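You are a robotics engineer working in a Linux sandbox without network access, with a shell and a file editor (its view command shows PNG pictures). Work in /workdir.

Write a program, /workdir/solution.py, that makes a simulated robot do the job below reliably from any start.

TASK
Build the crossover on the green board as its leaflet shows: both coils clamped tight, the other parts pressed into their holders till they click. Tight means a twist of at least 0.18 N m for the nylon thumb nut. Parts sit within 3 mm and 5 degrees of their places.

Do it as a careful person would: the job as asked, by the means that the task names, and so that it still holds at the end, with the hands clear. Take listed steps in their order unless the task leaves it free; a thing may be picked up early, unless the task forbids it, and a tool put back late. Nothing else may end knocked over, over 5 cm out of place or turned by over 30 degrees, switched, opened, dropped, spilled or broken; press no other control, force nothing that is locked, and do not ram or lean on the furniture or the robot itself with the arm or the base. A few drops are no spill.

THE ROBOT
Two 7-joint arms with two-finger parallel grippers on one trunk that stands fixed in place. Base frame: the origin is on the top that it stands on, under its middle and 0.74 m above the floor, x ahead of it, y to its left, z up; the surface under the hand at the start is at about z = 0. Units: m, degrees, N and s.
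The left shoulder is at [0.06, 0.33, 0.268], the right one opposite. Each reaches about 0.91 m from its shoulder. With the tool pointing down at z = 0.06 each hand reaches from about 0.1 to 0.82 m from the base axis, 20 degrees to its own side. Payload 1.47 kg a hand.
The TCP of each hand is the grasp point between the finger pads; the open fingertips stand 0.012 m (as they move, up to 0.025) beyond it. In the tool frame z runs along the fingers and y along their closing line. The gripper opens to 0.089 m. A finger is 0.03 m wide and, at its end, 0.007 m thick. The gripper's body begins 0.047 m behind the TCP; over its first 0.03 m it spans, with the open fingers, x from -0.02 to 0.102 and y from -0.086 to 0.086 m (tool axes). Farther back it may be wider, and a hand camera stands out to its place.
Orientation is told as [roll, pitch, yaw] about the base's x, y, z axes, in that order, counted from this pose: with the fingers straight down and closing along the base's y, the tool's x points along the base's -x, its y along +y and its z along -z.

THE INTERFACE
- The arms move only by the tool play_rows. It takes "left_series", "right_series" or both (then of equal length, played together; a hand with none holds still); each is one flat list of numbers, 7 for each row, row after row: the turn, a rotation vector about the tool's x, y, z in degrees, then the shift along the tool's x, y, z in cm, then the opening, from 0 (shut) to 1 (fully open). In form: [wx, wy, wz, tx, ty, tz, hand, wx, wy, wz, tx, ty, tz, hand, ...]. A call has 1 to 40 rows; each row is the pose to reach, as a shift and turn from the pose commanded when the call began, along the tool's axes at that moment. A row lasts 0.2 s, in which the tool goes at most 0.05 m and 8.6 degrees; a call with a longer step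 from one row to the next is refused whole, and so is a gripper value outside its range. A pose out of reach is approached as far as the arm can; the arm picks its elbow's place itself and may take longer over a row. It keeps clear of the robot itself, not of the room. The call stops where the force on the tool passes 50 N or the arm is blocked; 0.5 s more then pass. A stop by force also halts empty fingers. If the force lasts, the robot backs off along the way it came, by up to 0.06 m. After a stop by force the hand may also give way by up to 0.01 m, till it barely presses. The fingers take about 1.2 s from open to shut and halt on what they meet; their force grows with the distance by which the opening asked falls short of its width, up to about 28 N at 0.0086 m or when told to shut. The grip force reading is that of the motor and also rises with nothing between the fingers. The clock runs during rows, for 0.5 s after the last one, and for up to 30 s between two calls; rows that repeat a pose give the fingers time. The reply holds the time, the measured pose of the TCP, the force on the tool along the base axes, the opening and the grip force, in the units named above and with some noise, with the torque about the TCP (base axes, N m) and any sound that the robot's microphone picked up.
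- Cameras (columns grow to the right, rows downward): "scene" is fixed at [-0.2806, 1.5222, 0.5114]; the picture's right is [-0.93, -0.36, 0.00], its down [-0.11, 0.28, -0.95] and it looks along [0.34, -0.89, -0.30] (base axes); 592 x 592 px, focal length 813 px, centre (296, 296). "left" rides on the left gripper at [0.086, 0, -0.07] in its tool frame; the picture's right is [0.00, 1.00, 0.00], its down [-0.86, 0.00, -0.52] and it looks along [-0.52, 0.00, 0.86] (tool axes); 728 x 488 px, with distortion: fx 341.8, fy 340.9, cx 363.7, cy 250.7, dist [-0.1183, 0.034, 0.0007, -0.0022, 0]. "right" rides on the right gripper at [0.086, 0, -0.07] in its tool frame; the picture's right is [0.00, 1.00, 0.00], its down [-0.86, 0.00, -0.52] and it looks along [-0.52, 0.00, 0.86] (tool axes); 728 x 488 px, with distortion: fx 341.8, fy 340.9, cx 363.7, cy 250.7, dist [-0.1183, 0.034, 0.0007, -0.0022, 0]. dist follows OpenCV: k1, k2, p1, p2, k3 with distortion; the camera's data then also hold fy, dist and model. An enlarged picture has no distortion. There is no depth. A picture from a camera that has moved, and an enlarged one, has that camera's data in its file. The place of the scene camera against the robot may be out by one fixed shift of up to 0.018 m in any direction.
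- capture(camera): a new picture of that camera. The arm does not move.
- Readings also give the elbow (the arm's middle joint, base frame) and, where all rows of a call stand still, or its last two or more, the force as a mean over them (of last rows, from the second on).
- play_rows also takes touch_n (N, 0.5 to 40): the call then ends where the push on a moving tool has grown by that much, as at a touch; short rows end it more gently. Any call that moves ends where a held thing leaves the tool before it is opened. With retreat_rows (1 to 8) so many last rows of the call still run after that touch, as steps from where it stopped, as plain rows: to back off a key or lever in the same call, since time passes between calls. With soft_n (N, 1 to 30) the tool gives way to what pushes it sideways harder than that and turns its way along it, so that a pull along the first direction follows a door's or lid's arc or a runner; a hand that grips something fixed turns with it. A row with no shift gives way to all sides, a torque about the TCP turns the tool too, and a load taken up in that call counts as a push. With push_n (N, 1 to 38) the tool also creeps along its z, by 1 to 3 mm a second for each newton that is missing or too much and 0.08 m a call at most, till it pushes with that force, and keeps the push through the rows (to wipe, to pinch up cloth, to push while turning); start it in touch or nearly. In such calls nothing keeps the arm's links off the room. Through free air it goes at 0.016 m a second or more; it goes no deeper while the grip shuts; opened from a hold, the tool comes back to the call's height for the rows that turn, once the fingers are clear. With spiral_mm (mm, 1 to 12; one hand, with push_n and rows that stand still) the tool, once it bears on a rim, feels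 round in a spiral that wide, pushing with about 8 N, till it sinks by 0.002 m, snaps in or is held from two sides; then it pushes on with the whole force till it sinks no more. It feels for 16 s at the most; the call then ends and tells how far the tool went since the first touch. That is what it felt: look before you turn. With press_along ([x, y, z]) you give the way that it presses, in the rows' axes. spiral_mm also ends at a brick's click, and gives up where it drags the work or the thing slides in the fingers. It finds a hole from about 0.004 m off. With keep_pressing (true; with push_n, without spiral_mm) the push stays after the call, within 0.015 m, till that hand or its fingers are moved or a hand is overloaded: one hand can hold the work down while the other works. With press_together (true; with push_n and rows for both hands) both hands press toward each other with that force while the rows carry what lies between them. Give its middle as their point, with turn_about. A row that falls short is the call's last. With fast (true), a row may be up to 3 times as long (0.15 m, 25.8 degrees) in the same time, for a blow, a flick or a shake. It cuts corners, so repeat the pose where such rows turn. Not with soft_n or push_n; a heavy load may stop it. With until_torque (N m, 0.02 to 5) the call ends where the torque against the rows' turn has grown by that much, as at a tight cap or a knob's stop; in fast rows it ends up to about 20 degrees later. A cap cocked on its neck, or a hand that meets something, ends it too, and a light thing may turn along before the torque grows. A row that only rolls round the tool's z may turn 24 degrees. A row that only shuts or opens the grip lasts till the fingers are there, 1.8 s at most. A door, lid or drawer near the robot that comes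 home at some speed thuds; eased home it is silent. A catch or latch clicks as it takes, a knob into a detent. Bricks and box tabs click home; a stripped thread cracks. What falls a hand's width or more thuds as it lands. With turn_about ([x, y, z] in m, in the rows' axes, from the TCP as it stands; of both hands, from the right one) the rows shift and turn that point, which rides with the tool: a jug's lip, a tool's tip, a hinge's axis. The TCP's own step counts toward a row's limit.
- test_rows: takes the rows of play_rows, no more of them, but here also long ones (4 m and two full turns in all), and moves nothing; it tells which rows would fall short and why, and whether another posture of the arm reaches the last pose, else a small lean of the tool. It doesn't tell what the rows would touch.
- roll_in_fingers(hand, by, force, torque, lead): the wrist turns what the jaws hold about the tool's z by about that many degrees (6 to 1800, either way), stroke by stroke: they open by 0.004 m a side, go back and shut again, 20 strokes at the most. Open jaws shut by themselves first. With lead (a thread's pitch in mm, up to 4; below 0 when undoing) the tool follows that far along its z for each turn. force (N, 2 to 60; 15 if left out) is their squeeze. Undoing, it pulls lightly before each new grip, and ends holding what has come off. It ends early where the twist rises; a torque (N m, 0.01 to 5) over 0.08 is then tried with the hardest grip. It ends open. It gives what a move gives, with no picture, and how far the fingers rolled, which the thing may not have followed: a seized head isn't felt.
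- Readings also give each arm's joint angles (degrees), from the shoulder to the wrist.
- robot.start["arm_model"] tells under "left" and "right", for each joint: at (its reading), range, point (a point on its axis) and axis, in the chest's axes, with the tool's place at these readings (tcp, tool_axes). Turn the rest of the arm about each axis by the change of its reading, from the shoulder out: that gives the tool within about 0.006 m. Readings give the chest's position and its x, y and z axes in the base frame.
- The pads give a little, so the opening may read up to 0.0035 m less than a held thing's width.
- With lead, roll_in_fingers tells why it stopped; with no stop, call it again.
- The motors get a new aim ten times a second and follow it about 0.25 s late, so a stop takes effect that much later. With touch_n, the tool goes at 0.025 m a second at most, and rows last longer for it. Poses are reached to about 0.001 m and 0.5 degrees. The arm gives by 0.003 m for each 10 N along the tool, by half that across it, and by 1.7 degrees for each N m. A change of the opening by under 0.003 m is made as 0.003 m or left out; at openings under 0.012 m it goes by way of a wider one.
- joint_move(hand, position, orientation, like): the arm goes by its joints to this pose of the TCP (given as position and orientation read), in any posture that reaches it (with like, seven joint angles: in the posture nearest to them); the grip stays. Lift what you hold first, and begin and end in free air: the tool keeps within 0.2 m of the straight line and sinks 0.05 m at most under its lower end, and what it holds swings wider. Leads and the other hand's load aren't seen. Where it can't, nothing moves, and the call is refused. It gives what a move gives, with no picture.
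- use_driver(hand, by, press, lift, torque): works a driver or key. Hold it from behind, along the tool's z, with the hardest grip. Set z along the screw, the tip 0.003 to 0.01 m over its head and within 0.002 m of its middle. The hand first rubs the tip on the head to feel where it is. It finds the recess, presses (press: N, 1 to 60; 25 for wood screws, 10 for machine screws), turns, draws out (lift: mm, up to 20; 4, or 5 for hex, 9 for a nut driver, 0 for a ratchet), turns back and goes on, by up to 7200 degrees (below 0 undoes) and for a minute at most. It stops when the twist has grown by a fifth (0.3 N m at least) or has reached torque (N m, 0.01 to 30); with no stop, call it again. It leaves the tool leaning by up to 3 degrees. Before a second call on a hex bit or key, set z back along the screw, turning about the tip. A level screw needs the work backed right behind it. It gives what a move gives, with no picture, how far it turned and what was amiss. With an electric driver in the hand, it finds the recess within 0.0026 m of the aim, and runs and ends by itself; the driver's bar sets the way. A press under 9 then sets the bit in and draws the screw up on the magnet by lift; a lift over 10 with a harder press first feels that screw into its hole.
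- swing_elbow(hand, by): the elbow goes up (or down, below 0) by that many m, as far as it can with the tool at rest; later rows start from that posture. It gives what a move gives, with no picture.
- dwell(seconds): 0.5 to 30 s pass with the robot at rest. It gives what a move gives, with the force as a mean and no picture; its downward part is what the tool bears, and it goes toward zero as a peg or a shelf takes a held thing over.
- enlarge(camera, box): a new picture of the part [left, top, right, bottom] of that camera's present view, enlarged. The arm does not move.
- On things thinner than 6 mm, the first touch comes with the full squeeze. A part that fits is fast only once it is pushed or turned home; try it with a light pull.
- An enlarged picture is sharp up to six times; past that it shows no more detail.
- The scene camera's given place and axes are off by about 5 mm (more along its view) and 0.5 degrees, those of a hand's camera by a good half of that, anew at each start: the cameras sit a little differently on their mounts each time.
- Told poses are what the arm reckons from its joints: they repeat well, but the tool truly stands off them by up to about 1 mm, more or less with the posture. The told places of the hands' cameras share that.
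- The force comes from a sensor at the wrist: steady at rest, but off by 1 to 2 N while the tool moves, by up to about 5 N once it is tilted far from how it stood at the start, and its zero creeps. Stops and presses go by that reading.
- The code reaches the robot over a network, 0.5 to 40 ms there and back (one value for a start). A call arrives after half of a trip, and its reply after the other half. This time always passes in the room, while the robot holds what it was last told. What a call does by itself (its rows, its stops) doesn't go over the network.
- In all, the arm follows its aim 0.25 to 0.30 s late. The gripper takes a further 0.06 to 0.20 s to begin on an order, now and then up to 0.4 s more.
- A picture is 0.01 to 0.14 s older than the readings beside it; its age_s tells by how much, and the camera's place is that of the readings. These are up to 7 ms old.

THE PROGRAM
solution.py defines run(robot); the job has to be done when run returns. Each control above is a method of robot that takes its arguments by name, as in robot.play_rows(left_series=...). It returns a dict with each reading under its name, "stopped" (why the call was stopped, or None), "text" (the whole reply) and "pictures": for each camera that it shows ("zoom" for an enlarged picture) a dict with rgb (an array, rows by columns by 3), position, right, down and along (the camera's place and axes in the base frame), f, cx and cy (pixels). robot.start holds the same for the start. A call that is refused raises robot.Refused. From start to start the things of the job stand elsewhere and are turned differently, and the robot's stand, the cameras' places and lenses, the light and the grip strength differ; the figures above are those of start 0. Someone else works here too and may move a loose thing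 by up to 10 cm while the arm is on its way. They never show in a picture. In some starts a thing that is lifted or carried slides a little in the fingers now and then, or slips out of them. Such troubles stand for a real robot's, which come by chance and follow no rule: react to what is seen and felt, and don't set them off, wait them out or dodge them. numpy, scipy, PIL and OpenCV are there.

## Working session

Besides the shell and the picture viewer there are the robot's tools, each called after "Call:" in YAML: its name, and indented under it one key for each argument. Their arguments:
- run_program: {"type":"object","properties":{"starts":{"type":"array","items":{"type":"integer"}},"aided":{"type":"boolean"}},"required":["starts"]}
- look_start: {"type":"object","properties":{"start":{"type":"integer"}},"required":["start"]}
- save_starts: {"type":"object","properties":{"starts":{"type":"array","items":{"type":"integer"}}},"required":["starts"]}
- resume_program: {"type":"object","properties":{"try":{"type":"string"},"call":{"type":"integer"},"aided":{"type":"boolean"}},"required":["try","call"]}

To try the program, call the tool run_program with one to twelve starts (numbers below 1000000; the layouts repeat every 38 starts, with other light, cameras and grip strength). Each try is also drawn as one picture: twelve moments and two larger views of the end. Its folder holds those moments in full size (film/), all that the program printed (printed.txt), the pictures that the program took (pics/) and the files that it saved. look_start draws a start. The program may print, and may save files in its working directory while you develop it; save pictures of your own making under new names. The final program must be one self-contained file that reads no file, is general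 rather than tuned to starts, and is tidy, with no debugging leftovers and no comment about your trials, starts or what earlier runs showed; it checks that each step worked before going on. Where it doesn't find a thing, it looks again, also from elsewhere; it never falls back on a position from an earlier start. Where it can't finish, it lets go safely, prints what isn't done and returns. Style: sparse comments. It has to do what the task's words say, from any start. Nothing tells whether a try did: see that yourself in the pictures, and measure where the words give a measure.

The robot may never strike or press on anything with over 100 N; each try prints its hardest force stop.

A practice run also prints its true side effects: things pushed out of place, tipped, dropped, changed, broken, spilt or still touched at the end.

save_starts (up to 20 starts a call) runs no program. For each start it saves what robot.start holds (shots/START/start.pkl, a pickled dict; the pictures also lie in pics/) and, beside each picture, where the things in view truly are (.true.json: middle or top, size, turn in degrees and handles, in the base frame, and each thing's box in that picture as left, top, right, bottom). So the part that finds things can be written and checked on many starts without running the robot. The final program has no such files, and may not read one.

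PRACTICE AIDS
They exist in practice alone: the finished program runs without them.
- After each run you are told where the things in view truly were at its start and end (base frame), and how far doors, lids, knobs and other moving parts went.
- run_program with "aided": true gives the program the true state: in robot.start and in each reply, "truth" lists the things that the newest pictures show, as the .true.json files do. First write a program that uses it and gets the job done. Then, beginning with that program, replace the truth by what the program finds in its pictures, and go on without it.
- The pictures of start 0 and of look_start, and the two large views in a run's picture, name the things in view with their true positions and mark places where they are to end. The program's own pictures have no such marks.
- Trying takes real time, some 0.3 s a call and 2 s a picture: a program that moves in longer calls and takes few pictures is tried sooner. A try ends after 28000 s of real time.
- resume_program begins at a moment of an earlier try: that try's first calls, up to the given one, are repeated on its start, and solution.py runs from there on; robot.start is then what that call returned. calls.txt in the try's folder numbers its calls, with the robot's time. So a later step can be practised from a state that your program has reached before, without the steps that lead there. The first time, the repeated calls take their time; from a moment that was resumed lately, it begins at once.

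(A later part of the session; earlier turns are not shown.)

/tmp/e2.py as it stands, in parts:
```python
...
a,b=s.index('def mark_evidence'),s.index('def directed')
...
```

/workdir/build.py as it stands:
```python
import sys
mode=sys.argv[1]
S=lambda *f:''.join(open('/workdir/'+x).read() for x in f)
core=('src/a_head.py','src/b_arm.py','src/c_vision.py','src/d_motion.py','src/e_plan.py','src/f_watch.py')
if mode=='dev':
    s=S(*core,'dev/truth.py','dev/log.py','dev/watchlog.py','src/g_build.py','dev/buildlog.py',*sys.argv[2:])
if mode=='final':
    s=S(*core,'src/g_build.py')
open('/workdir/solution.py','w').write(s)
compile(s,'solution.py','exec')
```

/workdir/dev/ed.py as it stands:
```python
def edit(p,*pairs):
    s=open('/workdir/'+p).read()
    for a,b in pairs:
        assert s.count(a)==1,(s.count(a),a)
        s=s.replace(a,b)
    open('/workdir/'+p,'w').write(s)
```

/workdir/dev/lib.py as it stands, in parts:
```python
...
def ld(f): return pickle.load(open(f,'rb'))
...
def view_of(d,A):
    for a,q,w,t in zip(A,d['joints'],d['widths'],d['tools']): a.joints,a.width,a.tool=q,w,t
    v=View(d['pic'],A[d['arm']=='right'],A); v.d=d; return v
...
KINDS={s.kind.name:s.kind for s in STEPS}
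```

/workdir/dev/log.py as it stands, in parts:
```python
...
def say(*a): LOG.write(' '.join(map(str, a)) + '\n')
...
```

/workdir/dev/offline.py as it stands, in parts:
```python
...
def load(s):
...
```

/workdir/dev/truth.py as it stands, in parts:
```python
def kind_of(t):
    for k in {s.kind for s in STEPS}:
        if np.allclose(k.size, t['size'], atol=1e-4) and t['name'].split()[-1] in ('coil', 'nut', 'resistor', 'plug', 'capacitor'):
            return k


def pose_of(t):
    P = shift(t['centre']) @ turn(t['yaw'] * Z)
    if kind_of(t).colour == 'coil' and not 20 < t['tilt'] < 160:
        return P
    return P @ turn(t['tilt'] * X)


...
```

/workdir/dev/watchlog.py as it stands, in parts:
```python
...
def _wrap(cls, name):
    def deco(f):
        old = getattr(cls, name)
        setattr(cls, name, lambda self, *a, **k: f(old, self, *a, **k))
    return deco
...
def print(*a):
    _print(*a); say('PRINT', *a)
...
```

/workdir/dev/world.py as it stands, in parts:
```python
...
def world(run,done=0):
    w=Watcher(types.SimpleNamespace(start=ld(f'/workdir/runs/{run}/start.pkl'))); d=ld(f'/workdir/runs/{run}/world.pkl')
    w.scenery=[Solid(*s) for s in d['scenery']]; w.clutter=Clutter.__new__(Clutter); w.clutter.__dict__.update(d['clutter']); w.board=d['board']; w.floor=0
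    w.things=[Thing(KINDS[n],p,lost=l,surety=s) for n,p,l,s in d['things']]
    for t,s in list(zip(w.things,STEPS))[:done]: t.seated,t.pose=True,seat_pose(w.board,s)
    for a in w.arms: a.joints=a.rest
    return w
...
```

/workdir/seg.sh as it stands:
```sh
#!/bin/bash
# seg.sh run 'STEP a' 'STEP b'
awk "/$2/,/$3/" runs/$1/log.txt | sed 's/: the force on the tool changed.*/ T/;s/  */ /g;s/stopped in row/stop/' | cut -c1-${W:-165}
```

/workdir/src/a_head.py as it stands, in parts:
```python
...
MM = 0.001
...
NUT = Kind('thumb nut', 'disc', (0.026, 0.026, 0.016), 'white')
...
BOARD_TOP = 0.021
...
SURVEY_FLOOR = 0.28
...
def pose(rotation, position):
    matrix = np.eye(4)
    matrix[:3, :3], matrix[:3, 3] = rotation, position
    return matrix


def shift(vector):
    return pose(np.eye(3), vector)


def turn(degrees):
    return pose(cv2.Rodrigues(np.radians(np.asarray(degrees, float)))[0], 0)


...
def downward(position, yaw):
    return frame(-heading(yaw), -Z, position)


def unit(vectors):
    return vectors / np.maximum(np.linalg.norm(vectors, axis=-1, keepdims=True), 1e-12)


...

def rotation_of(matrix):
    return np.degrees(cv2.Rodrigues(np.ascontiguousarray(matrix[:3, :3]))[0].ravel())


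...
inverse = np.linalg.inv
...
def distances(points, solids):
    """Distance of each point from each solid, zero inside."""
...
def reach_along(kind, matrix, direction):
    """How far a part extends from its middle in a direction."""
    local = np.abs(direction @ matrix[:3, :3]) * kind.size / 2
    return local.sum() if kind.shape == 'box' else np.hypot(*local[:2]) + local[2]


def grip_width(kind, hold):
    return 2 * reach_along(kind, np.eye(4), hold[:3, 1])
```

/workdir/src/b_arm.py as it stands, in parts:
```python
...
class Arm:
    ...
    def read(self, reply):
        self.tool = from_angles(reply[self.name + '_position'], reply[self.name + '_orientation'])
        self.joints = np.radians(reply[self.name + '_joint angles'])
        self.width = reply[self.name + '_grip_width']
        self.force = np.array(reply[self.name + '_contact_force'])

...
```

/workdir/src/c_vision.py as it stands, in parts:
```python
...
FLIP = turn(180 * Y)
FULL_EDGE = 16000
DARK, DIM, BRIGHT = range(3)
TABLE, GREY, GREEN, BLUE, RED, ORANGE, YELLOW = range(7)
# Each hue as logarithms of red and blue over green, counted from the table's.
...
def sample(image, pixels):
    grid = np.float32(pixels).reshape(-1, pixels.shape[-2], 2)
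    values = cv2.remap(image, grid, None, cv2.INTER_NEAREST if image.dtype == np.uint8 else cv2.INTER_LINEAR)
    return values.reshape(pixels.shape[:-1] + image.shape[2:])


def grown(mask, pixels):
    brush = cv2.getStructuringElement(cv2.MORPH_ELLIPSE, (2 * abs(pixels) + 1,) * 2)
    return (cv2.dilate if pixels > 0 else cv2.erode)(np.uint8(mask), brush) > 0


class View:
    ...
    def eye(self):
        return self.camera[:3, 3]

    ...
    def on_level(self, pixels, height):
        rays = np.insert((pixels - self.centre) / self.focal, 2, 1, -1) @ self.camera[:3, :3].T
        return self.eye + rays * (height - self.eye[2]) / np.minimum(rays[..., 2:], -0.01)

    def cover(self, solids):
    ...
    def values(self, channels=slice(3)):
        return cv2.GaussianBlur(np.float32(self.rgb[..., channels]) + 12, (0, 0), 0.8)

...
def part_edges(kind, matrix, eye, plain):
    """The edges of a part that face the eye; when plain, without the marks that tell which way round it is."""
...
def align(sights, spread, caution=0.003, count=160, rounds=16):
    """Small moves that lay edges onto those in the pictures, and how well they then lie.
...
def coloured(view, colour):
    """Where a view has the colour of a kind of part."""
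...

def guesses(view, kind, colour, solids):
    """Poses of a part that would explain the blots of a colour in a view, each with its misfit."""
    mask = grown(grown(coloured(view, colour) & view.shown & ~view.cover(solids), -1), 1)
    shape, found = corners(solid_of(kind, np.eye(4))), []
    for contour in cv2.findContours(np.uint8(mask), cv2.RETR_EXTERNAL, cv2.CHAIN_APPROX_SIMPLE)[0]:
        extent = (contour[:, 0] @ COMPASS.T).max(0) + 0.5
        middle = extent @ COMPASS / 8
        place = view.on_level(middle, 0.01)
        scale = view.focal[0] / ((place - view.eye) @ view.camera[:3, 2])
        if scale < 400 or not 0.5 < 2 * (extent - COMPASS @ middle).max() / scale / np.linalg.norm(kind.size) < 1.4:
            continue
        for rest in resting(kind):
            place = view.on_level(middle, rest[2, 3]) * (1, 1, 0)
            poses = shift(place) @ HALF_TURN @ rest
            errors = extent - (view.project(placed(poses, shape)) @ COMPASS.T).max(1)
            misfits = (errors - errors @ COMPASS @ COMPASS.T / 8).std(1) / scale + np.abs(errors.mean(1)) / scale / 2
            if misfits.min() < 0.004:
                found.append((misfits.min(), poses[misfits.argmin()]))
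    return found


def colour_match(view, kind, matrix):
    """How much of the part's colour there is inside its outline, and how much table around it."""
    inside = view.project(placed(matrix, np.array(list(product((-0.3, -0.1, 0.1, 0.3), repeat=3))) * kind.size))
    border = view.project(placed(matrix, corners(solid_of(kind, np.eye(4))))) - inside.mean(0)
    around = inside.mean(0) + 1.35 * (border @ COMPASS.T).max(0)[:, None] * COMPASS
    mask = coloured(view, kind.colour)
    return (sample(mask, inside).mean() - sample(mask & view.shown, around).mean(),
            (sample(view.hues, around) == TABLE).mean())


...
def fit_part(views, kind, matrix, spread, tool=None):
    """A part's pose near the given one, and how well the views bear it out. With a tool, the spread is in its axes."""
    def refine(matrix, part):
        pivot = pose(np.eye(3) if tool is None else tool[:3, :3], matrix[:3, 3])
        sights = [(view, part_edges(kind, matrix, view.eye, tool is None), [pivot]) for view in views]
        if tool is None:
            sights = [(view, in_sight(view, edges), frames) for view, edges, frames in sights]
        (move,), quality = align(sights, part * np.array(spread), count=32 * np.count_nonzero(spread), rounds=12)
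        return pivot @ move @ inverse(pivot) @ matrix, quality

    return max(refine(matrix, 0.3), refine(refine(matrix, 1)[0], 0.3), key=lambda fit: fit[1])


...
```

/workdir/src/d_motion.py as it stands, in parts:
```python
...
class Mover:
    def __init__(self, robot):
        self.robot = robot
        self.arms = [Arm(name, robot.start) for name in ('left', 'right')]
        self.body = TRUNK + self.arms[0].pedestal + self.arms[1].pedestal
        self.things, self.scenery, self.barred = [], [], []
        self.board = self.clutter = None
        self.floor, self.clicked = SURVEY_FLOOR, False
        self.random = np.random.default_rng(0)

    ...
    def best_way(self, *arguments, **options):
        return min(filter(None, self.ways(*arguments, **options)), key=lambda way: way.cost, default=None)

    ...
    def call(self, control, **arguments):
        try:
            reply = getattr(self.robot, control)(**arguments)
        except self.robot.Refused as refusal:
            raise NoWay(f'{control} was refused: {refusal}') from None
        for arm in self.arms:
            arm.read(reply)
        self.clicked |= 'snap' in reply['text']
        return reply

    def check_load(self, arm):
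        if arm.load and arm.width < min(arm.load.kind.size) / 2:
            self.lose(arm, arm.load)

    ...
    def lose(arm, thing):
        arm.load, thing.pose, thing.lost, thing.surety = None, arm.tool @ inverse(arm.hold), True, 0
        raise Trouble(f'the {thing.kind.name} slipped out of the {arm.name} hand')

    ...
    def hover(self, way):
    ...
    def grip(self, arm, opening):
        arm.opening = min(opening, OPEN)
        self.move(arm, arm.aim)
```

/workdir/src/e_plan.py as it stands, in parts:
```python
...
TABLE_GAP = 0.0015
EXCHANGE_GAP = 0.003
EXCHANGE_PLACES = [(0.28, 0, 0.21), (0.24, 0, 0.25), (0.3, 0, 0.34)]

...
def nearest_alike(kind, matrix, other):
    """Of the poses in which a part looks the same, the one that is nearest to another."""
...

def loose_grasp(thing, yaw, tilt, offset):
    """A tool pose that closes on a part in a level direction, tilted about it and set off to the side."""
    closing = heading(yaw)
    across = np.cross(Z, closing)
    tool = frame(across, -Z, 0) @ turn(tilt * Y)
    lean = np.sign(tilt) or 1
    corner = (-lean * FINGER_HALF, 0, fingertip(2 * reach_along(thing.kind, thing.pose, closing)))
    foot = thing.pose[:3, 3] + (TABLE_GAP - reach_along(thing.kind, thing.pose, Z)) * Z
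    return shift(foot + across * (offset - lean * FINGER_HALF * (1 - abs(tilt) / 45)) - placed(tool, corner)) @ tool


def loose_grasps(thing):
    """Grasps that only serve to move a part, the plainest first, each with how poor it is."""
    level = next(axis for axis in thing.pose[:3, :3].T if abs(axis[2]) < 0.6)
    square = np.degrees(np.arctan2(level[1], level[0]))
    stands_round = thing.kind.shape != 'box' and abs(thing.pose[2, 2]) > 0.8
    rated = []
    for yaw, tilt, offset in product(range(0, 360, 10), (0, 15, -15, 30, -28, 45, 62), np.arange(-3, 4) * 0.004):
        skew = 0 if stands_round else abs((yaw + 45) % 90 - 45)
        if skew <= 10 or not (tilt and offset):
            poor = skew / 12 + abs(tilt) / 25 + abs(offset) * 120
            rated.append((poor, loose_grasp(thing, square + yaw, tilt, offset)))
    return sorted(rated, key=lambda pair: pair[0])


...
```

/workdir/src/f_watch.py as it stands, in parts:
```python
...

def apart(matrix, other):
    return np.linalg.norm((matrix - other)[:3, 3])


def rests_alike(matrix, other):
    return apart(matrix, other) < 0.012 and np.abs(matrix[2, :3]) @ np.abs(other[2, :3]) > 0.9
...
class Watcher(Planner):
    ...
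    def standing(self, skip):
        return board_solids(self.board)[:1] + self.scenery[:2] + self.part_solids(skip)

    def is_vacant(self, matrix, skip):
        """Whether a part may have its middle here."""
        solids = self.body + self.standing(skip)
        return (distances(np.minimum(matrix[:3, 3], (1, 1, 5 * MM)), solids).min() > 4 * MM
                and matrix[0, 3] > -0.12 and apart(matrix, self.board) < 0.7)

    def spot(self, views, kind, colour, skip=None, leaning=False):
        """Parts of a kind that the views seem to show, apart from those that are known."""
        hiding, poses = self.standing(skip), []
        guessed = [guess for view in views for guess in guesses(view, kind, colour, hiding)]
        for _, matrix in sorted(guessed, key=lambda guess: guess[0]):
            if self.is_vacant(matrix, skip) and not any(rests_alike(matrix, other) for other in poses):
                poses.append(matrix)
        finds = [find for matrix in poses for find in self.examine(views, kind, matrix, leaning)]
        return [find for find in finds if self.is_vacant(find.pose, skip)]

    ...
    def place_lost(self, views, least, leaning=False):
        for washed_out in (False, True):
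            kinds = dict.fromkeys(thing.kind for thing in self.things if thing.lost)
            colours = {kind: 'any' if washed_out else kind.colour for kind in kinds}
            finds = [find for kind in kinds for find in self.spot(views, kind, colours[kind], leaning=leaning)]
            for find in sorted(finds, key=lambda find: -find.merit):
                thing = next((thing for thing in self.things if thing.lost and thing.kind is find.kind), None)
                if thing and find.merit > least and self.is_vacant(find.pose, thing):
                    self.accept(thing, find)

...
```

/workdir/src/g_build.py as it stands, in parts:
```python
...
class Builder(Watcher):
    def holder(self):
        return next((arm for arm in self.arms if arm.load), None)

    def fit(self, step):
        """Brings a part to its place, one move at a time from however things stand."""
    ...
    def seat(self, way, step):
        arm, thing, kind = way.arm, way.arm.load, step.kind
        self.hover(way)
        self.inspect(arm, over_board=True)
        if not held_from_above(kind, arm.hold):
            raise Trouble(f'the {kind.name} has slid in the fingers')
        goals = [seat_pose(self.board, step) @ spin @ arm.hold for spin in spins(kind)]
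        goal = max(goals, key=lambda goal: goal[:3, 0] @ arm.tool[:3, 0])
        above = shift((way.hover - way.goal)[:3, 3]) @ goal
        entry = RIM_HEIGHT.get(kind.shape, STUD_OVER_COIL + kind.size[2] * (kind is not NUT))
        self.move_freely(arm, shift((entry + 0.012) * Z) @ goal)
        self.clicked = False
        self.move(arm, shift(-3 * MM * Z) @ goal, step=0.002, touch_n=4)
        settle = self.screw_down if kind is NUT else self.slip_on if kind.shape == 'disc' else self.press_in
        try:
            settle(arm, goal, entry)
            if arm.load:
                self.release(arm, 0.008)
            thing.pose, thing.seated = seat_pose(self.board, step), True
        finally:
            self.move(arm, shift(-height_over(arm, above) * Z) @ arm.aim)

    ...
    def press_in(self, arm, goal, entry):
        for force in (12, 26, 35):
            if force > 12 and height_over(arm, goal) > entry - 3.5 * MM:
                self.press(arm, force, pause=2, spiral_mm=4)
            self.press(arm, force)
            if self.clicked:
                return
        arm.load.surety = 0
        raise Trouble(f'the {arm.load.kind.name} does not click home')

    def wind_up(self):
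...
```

View /workdir/view/a.jpg

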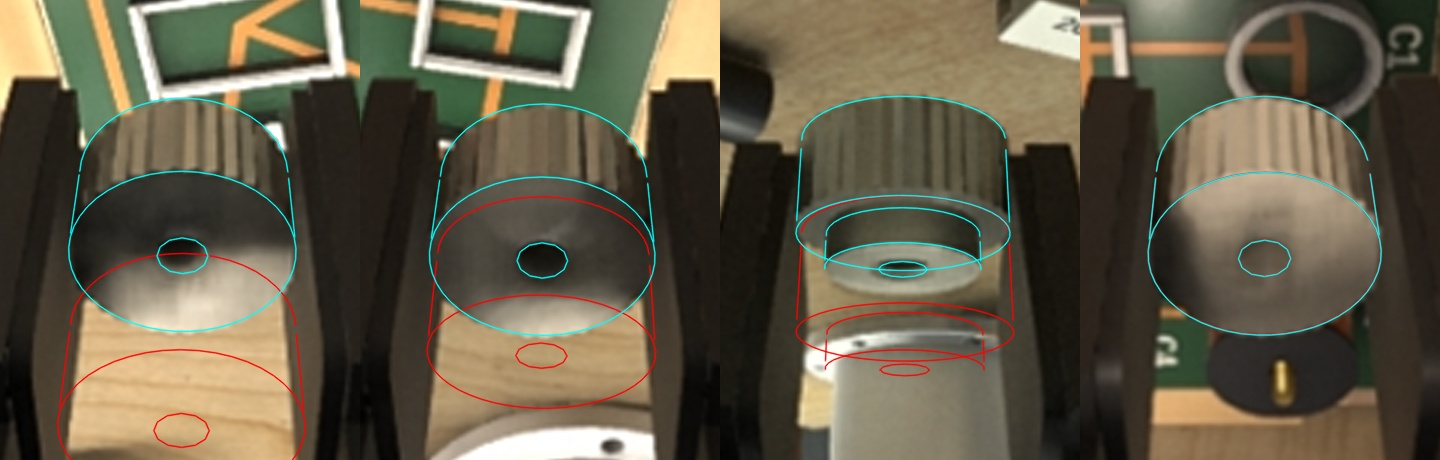

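```bash
cd /workdir; cat > /tmp/h2.py <<'E'
exec(open('/workdir/dev/world.py').read())
def both(view,kind,matrix,spread,tool):
    def refine(matrix, part):
        pivot = pose(tool[:3, :3], matrix[:3, 3])
        sights = [(view, part_edges(kind, matrix, view.eye, False), [pivot])]
        (move,), quality = align(sights, part * np.array(spread), count=32 * np.count_nonzero(spread), rounds=12)
        return pivot @ move @ inverse(pivot) @ matrix, quality
    return [refine(matrix, 0.3), refine(refine(matrix, 1)[0], 0.3)]
out=[]; part=int(sys.argv[1])
for run in sorted(glob.glob('/workdir/runs/03[1-9]_*')+glob.glob('/workdir/runs/029_*'))[part::2]:
    if not os.path.exists(run+'/start.pkl'): continue
    start=ld(run+'/start.pkl'); arms=[Arm(n,start) for n in('left','right')]
    for f in sorted(glob.glob(run+'/data/*_seat.pkl')+glob.glob(run+'/data/*_held.pkl')+glob.glob(run+'/data/*_offer.pkl')):
        d=ld(f); kind=KINDS[d['kind']]
        i=d['arm']=='right'
        if d['holds'][i] is None: continue
        T=[t for t in d['truth'] or [] if kind_of(t) is kind and np.linalg.norm(d['guess'][:3,3]-t['centre'])<.03]
        if not T or T[0]['tilt']>60 and kind is NUT and '034_' in run: continue
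        for a,m in zip(arms,d['mounts']): a.mount=m
        v=view_of(d,arms); g=d['guess']
        fits=both(v,kind,g,(0.004, 0.001, 0.004, 0, 0, 0),d['tool'])+both(v,kind,g,(0.004, 0.001, 0.004, 2,6,2),d['tool'])
        out.append(dict(f=f[14:],kind=kind.name,g=g,fits=fits,c=np.array(T[0]['centre']),eye=v.eye,tool=d['tool'],T=T[0]))
pickle.dump(out,open(f'/tmp/h2_{part}.pkl','wb'))
E
(python3 /tmp/h2.py 0 & python3 /tmp/h2.py 1; wait); cat > /tmp/h3.py <<'E'
exec(open('/workdir/dev/lib.py').read())
D=ld('/tmp/h2_0.pkl')+ld('/tmp/h2_1.pkl'); print(len(D))
def decide(r,pen):
    kind=KINDS[r['kind']]; matrix=r['g']; key=lambda fit: fit[1]-pen*apart(fit[0],matrix)
    a=max(r['fits'][:2],key=key); b=max(r['fits'][2:],key=key); moved,quality=a; turned=nearest_alike(kind,b[0],matrix)
    if key(b)>key(a)+.03 and np.linalg.norm(rotation_of(inverse(matrix) @ turned)) > 5: moved,quality=turned,b[1]
    ray, stiffness = unit(moved[:3, 3] - r['eye']), np.array((1, 1, 0.15))
    back = (ray * stiffness) @ (matrix - moved)[:3, 3] / ((ray * stiffness) @ ray + 0.4)
    return shift(ray * back) @ moved if quality>.2 else matrix
for pen in (0,3,6,10,15,25):
    e=np.array([np.linalg.norm(decide(r,pen)[:3,3]-r['c'])*1000 for r in D]); p=np.array([np.linalg.norm(r['g'][:3,3]-r['c'])*1000 for r in D])
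    print(pen,'rms %.2f'%np.sqrt((e**2).mean()),'>3',(e>3).sum(),'>5',(e>5).sum(),'| slid',(p>3).sum(),'rms %.2f'%np.sqrt((e[p>3]**2).mean()),'>3',(e[p>3]>3).sum())
    if pen==10:
        for r,x,y in zip(D,e,p):
            if x>3.5: print('  ',r['f'],r['kind'],'%.1f prior %.1f'%(x,y),[('%.2f'%q,'%.1f'%(1000*np.linalg.norm(M[:3,3]-r['c']))) for M,q in r['fits']],r['T']['tilt'])
E
python3 /tmp/h3.py
```

```text
1160
0 rms 1.63 >3 26 >5 10 | slid 52 rms 4.67 >3 22
3 rms 1.46 >3 23 >5 7 | slid 52 rms 4.68 >3 22
6 rms 1.50 >3 23 >5 7 | slid 52 rms 5.03 >3 22
10 rms 1.57 >3 24 >5 7 | slid 52 rms 5.58 >3 24
   032_start88/data/023_seat.pkl small coil 4.2 prior 7.1 [('0.47', '2.8'), ('0.50', '1.2'), ('0.59', '1.0'), ('0.60', '0.5')] 1
   032_start88/data/024_seat.pkl small coil 3.6 prior 4.7 [('0.48', '1.9'), ('0.48', '1.8'), ('0.59', '1.5'), ('0.61', '1.1')] 1
   033_start96/data/059_held.pkl blue capacitor 8.8 prior 8.1 [('0.44', '8.8'), ('0.44', '8.0'), ('0.47', '8.9'), ('0.54', '7.5')] 90
   035_start157/data/060_held.pkl plug 7.4 prior 7.6 [('0.25', '7.2'), ('0.31', '1.5'), ('0.32', '6.3'), ('0.36', '5.2')] 90
   036_start197/data/026_held.pkl thumb nut 17.9 prior 18.7 [('0.25', '17.9'), ('0.28', '18.6'), ('0.26', '17.9'), ('0.30', '18.5')] 0
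   036_start197/data/031_held.pkl thumb nut 9.9 prior 10.3 [('0.23', '10.0'), ('0.30', '15.1'), ('0.23', '9.9'), ('0.31', '15.4')] 0
   029_start28/data/065_held.pkl black capacitor 4.0 prior 5.9 [('0.57', '0.9'), ('0.57', '1.1'), ('0.58', '0.8'), ('0.59', '1.3')] 90
   032_start83/data/056_seat.pkl blue capacitor 20.4 prior 20.4 [('0.14', '18.2'), ('0.15', '20.5'), ('0.15', '19.7'), ('0.21', '25.3')] 180
   032_start83/data/057_held.pkl blue capacitor 18.3 prior 18.3 [('0.13', '18.5'), ('0.17', '8.5'), ('0.15', '19.2'), ('0.23', '9.3')] 151
   035_start163/data/074_held.pkl green resistor 6.2 prior 4.7 [('0.44', '10.9'), ('0.47', '11.9'), ('0.56', '7.6'), ('0.57', '6.7')] 89
   035_start163/data/078_held.pkl green resistor 3.5 prior 3.5 [('0.73', '3.6'), ('0.73', '3.6'), ('0.73', '3.5'), ('0.73', '3.5')] 89
   035_start163/data/079_held.pkl green resistor 3.5 prior 3.5 [('0.74', '3.6'), ('0.74', '3.7'), ('0.74', '3.7'), ('0.74', '3.8')] 89
   035_start163/data/080_held.pkl green resistor 3.6 prior 3.6 [('0.74', '3.6'), ('0.74', '3.6'), ('0.74', '3.6'), ('0.74', '3.8')] 89
   035_start163/data/081_held.pkl green resistor 3.6 prior 3.6 [('0.74', '3.6'), ('0.74', '3.6'), ('0.74', '3.6'), ('0.75', '3.9')] 89
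   035_start163/data/082_held.pkl green resistor 3.6 prior 3.6 [('0.74', '3.6'), ('0.74', '3.6'), ('0.74', '3.6'), ('0.74', '3.8')] 89
   035_start163/data/083_held.pkl green resistor 3.6 prior 3.6 [('0.74', '3.6'), ('0.74', '3.6'), ('0.74', '3.7'), ('0.75', '3.9')] 89
   035_start163/data/084_held.pkl green resistor 3.6 prior 3.6 [('0.74', '3.6'), ('0.74', '3.6'), ('0.74', '3.6'), ('0.74', '3.9')] 89
   035_start163/data/085_held.pkl green resistor 3.6 prior 3.6 [('0.74', '3.6'), ('0.74', '3.6'), ('0.74', '3.6'), ('0.75', '3.9')] 89
   035_start163/data/086_held.pkl green resistor 3.6 prior 3.6 [('0.74', '3.6'), ('0.74', '3.7'), ('0.74', '3.6'), ('0.74', '3.8')] 89
   035_start163/data/087_held.pkl green resistor 3.6 prior 3.6 [('0.75', '3.6'), ('0.75', '3.6'), ('0.75', '3.7'), ('0.76', '3.9')] 89
15 rms 1.56 >3 24 >5 7 | slid 52 rms 5.58 >3 24
25 rms 1.56 >3 24 >5 7 | slid 52 rms 5.59 >3 24
```

```bash
cd /workdir; W=190 ./seg.sh 035_start163 'STEP R2' 'STEP IN' | sed -n '60,130p'; grep -a "GAVE UP" runs/035*/log.txt
```

```text
 904.8 joint r [ 116.7 -146.3 320.4] F [-0.2 0. -0.5] w51.2 g0 [69, -58, 2, 144, 2, 94, 70] 
 906.3 play_ r [ 116.6 -146.1 320.5] F [-0.1 0.1 -0.4] w88.7 g0 
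 pic 72 search
 accept green resistor merit 0.91 sure 1 err [ 0.6 -0.4 0. ] dz1 dy0 tilt 90/90 MOVED 86
 FOUND [ 2.6 -256.4 6. ] err [ 0.6 -0.4 0. ] dz1 dy0 tilt 90/90 {'name': 'ceramic resistor', 'centre': [0.002, -0.256, 0.006], 'size': [0.046, 0.012, 0.018], 'yaw': -75.0, 'tilt': 90, 'foot_
 912.0 joint r [ -6.7 -224.7 113.5] F [-0.4 -0.1 -0.8] w88.7 g0 [112, -38, 3, 169, 6, 77, 6] 
 913.6 play_ r [ -6.6 -224.8 113.3] F [ 0. -0.1 -0.8] w31.6 g0 
 pic 73 sight
 accept green resistor merit 0.98 sure 39 err [-0. 0.2 0. ] dz0 dy0 tilt 90/90 
 914.9 play_ r [ -6.6 -223.9 113. ] F [-0.1 0. -0.6] w31.6 g0 
 918.8 play_ r {'touch_n': 5} [ -1.5 -244. 31.1] F [ 0. 0. -0.8] w31.6 g0 
 920.1 play_ r [ -1.5 -244. 31.1] F [ 0. 0. -0.8] w18.0 g28 
 921.3 play_ r [ -6.3 -224.3 113.6] F [-0.2 -0.2 -1.1] w18.0 g27 
 pic 74 held
 held q0.57 slid [-0.2 0.1 -1.7] rot [-0.3 10.5 -0.3] 
 inhand green resistor err [-3.5 0.7 -5. ] dz1 dy11 tilt 90/89 BIGERR board [0. 0.]
GAVE UP R2 there is no room to lay the green resistor down
 pic 75 held
 held q0.74 slid [1.9 0.9 2.5] rot [-1.6 7.8 -1.8] SLID
 inhand green resistor err [-1.6 1.6 -2.5] dz3 dy18 tilt 91/89 board [0. 0.]
PRINT The hands are not put away: there is no room to lay the green resistor down
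END cpu 132
STEP IN plug cpu 132
runs/035_start130/log.txt:GAVE UP L2 the thumb nut is not to be seen
runs/035_start152/log.txt:GAVE UP C3 the red capacitor is not to be seen
runs/035_start163/log.txt:GAVE UP R2 there is no room to lay the green resistor down
runs/035_start163/log.txt:GAVE UP IN there is no room to lay the green resistor down
runs/035_start163/log.txt:GAVE UP OUT there is no room to lay the green resistor down
runs/035_start163/log.txt:GAVE UP C3 there is no room to lay the green resistor down
runs/035_start163/log.txt:GAVE UP C4 there is no room to lay the green resistor down
runs/035_start163/log.txt:GAVE UP C1 there is no room to lay the green resistor down
```

```bash
cd /workdir; rm -rf /tmp/src_ctx8; cp -r src /tmp/src_ctx8; cat > /tmp/e1.py <<'E'
from dev.ed import edit
edit('src/a_head.py',
('''def rotation_of(matrix):''','''def apart(matrix, other):
    return np.linalg.norm((matrix - other)[:3, 3])


def rotation_of(matrix):'''),
('''def grip_width(kind, hold):''','''def foot_of(kind, matrix):
    return matrix[:3, 3] - reach_along(kind, matrix, Z) * Z


def on_board(kind, matrix):
    return foot_of(kind, matrix)[2] > BOARD_TOP / 2


def grip_width(kind, hold):'''))
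edit('src/f_watch.py',
('''def apart(matrix, other):
    return np.linalg.norm((matrix - other)[:3, 3])


''',''),
('''    def is_vacant(self, matrix, skip):
        """Whether a part may have its middle here."""
        solids = self.body + self.standing(skip)
        return (distances(np.minimum(matrix[:3, 3], (1, 1, 5 * MM)), solids).min() > 4 * MM
''','''    def is_vacant(self, kind, matrix, skip):
        """Whether a part may lie here."""
        solids = self.body + self.standing(skip)[int(on_board(kind, matrix)):]
        return (distances(foot_of(kind, matrix) + 5 * MM * Z, solids).min() > 4 * MM
'''),
('''        guessed = [guess for view in views for guess in guesses(view, kind, colour, hiding)]
''','''        guessed = [guess for view in views for guess in guesses(view, kind, table_blots(view, colour, hiding), 0)]
        for view in views if leaning else ():
            guessed += guesses(view, kind, board_blots(view, colour, hiding), BOARD_TOP + 4 * MM)
'''),
('if self.is_vacant(matrix, skip) and','if self.is_vacant(kind, matrix, skip) and'),
('if self.is_vacant(find.pose, skip)]','if self.is_vacant(kind, find.pose, skip)]'),
('self.is_vacant(find.pose, thing)','self.is_vacant(find.kind, find.pose, thing)'))
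edit('src/c_vision.py',
('''def guesses(view, kind, colour, solids):
    """Poses of a part that would explain the blots of a colour in a view, each with its misfit."""
    mask = grown(grown(coloured(view, colour) & view.shown & ~view.cover(solids), -1), 1)
''','''def table_blots(view, colour, solids):
    return grown(grown(coloured(view, colour) & view.shown & ~view.cover(solids), -1), 1)


def board_blots(view, colour, solids):
    """Blots on the first of the solids that are wider than the board's rims and tracks."""
    mask = view.hues != GREEN if colour == 'any' else coloured(view, colour)
    pixels = int(4 * MM * view.focal[0] / view.eye[2]) + 1
    return grown(grown(mask & view.shown & grown(view.cover(solids[:1]), 20) & ~view.cover(solids[1:]), -pixels), pixels)


def guesses(view, kind, mask, floor):
    """Poses of a part on a floor that would explain the blots in a view, each with its misfit."""
'''),
('place = view.on_level(middle, 0.01)','place = view.on_level(middle, floor + 0.01)'),
('place = view.on_level(middle, rest[2, 3]) * (1, 1, 0)','place = view.on_level(middle, floor + rest[2, 3]) - rest[:3, 3]'),
('''and how much table around it."""''','''and how much bare ground around it."""'''),
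('''            (sample(view.hues, around) == TABLE).mean())''','''            np.isin(sample(view.hues, around), (TABLE, GREEN) if on_board(kind, matrix) else TABLE).mean())'''),
('''    return max(refine(matrix, 0.3), refine(refine(matrix, 1)[0], 0.3), key=lambda fit: fit[1])
''','''    fits = refine(matrix, 0.3), refine(refine(matrix, 1)[0], 0.3)
    doubt = 0 if tool is None else SLIDE_DOUBT
    return max(((fitted, quality - doubt * apart(fitted, matrix)) for fitted, quality in fits), key=lambda fit: fit[1])
'''),
('FULL_EDGE = 16000\n','FULL_EDGE = 16000\nSLIDE_DOUBT = 4\n'))
edit('src/e_plan.py',
('def loose_grasp(thing, yaw, tilt, offset):','def loose_grasp(thing, yaw, tilt, offset, lift):'),
("    foot = thing.pose[:3, 3] + (TABLE_GAP - reach_along(thing.kind, thing.pose, Z)) * Z\n","    foot = foot_of(thing.kind, thing.pose) + (TABLE_GAP + lift) * Z\n"),
('''    rated = []
    for yaw, tilt, offset in product(range(0, 360, 10), (0, 15, -15, 30, -28, 45, 62), np.arange(-3, 4) * 0.004):
''','''    lifts, rated = (0.001, 0.0085) if on_board(thing.kind, thing.pose) else (0,), []
    for yaw, tilt, offset, lift in product(range(0, 360, 10), TILTS, np.arange(-3, 4) * 0.004, lifts):
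'''),
('abs(offset) * 120\n','abs(offset) * 120 + lift * 80\n'),
('square + yaw, tilt, offset)))','square + yaw, tilt, offset, lift)))'),
('EXCHANGE_GAP = 0.003\n','TILTS = (0, 15, -15, 30, -28, 45, 62)\nEXCHANGE_GAP = 0.003\n'))
edit('src/d_motion.py',
('        self.floor, self.clicked = SURVEY_FLOOR, False\n','        self.floor = SURVEY_FLOOR\n'),
('''            arm.read(reply)
        self.clicked |= 'snap' in reply['text']
''','''            arm.read(reply)
            if arm.load and 'snap' in reply['text']:
                arm.load.seated = True
'''),
("        if arm.load and arm.width < min(","        if arm.load and not arm.load.seated and arm.width < min("))
edit('src/g_build.py',
('        self.clicked = False\n',''),
('            if self.clicked:\n','            if arm.load.seated:\n'))
E
python3 /tmp/e1.py 2>&1 || PYTHONPATH=. python3 /tmp/e1.py
cat > dev/xboard.py <<'E'


# development only: lets go of every part once over the board
DROPPED = set()
@_wrap(Builder, 'pick')
def _(old, self, step, seaters):
    old(self, step, seaters); arm = self.holder()
    if step not in DROPPED:
        DROPPED.add(step); rng = np.random.default_rng(int(abs(arm.tool[0, 3]) * 1e6))
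        for _ in range(6):
            at = self.board[:3, 3] + rng.uniform((-.08, -.13, .085), (.08, .13, .11))
            way = self.best_way(arm, [downward(at, yaw) @ turn(rng.uniform(-8, 8) * Y) for yaw in rng.uniform(0, 360, 4)], arm.width, 0)
            if way: break
        else: return
        self.hover(way)
        self.grip(arm, arm.width + 0.004); say('   DROPPED', (at - self.board[:3, 3]) * 1000)
        self.lose(arm, arm.load)
E
python3 build.py dev dev/xboard.py; python3 dev/undefined.py; awk 'length>120' src/*.py
```

```text
undefined [] []
unused ['leaflet_of']
    return grown(grown(mask & view.shown & grown(view.cover(solids[:1]), 20) & ~view.cover(solids[1:]), -pixels), pixels)
```

```bash
cd /workdir; cat > /tmp/e1.py <<'E'
from dev.ed import edit
edit('src/c_vision.py',
('''    mask = view.hues != GREEN if colour == 'any' else coloured(view, colour)
    pixels = int(4 * MM * view.focal[0] / view.eye[2]) + 1
    return grown(grown(mask & view.shown & grown(view.cover(solids[:1]), 20) & ~view.cover(solids[1:]), -pixels), pixels)
''','''    mask = ~np.isin(view.hues, (GREEN, TABLE)) if colour == 'any' else coloured(view, colour)
    mask = mask & view.shown & grown(view.cover(solids[:1]), 20) & ~view.cover(solids[1:])
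    pixels = int(4 * MM * view.focal[0] / view.eye[2]) + 1
    return grown(grown(mask, -pixels), pixels)
'''))
E
PYTHONPATH=. python3 /tmp/e1.py
cat >> dev/xboard.py <<'E'
@_wrap(Builder, 'fit')
def _(old, self, step):
    try: old(self, step)
    except Stuck as why:
        say('GAVE UP', step.label, why); self.wind_up()
        for t in self.things:
            if t.kind is step.kind and t.lost:
                true = [x for x in ALL.values() if kind_of(x) is t.kind and not any(o is not t and o.kind is t.kind and np.linalg.norm(o.pose[:3, 3] - x['centre']) < .01 for o in self.things)]
                t.lost, t.seated = False, True
                if true: t.pose = pose_of(true[-1])
ALL = {}
@_wrap(Watcher, 'look')
def _(old, self, arm):
    view = old(self, arm)
    for x in TRUTH[0] or []:
        if kind_of(x): ALL.pop(tuple(x['centre']), None); ALL[tuple(x['centre'])] = x
    return view
E
python3 build.py dev dev/xboard.py; python3 dev/undefined.py
```

```text
undefined [] []
unused ['leaflet_of']
```

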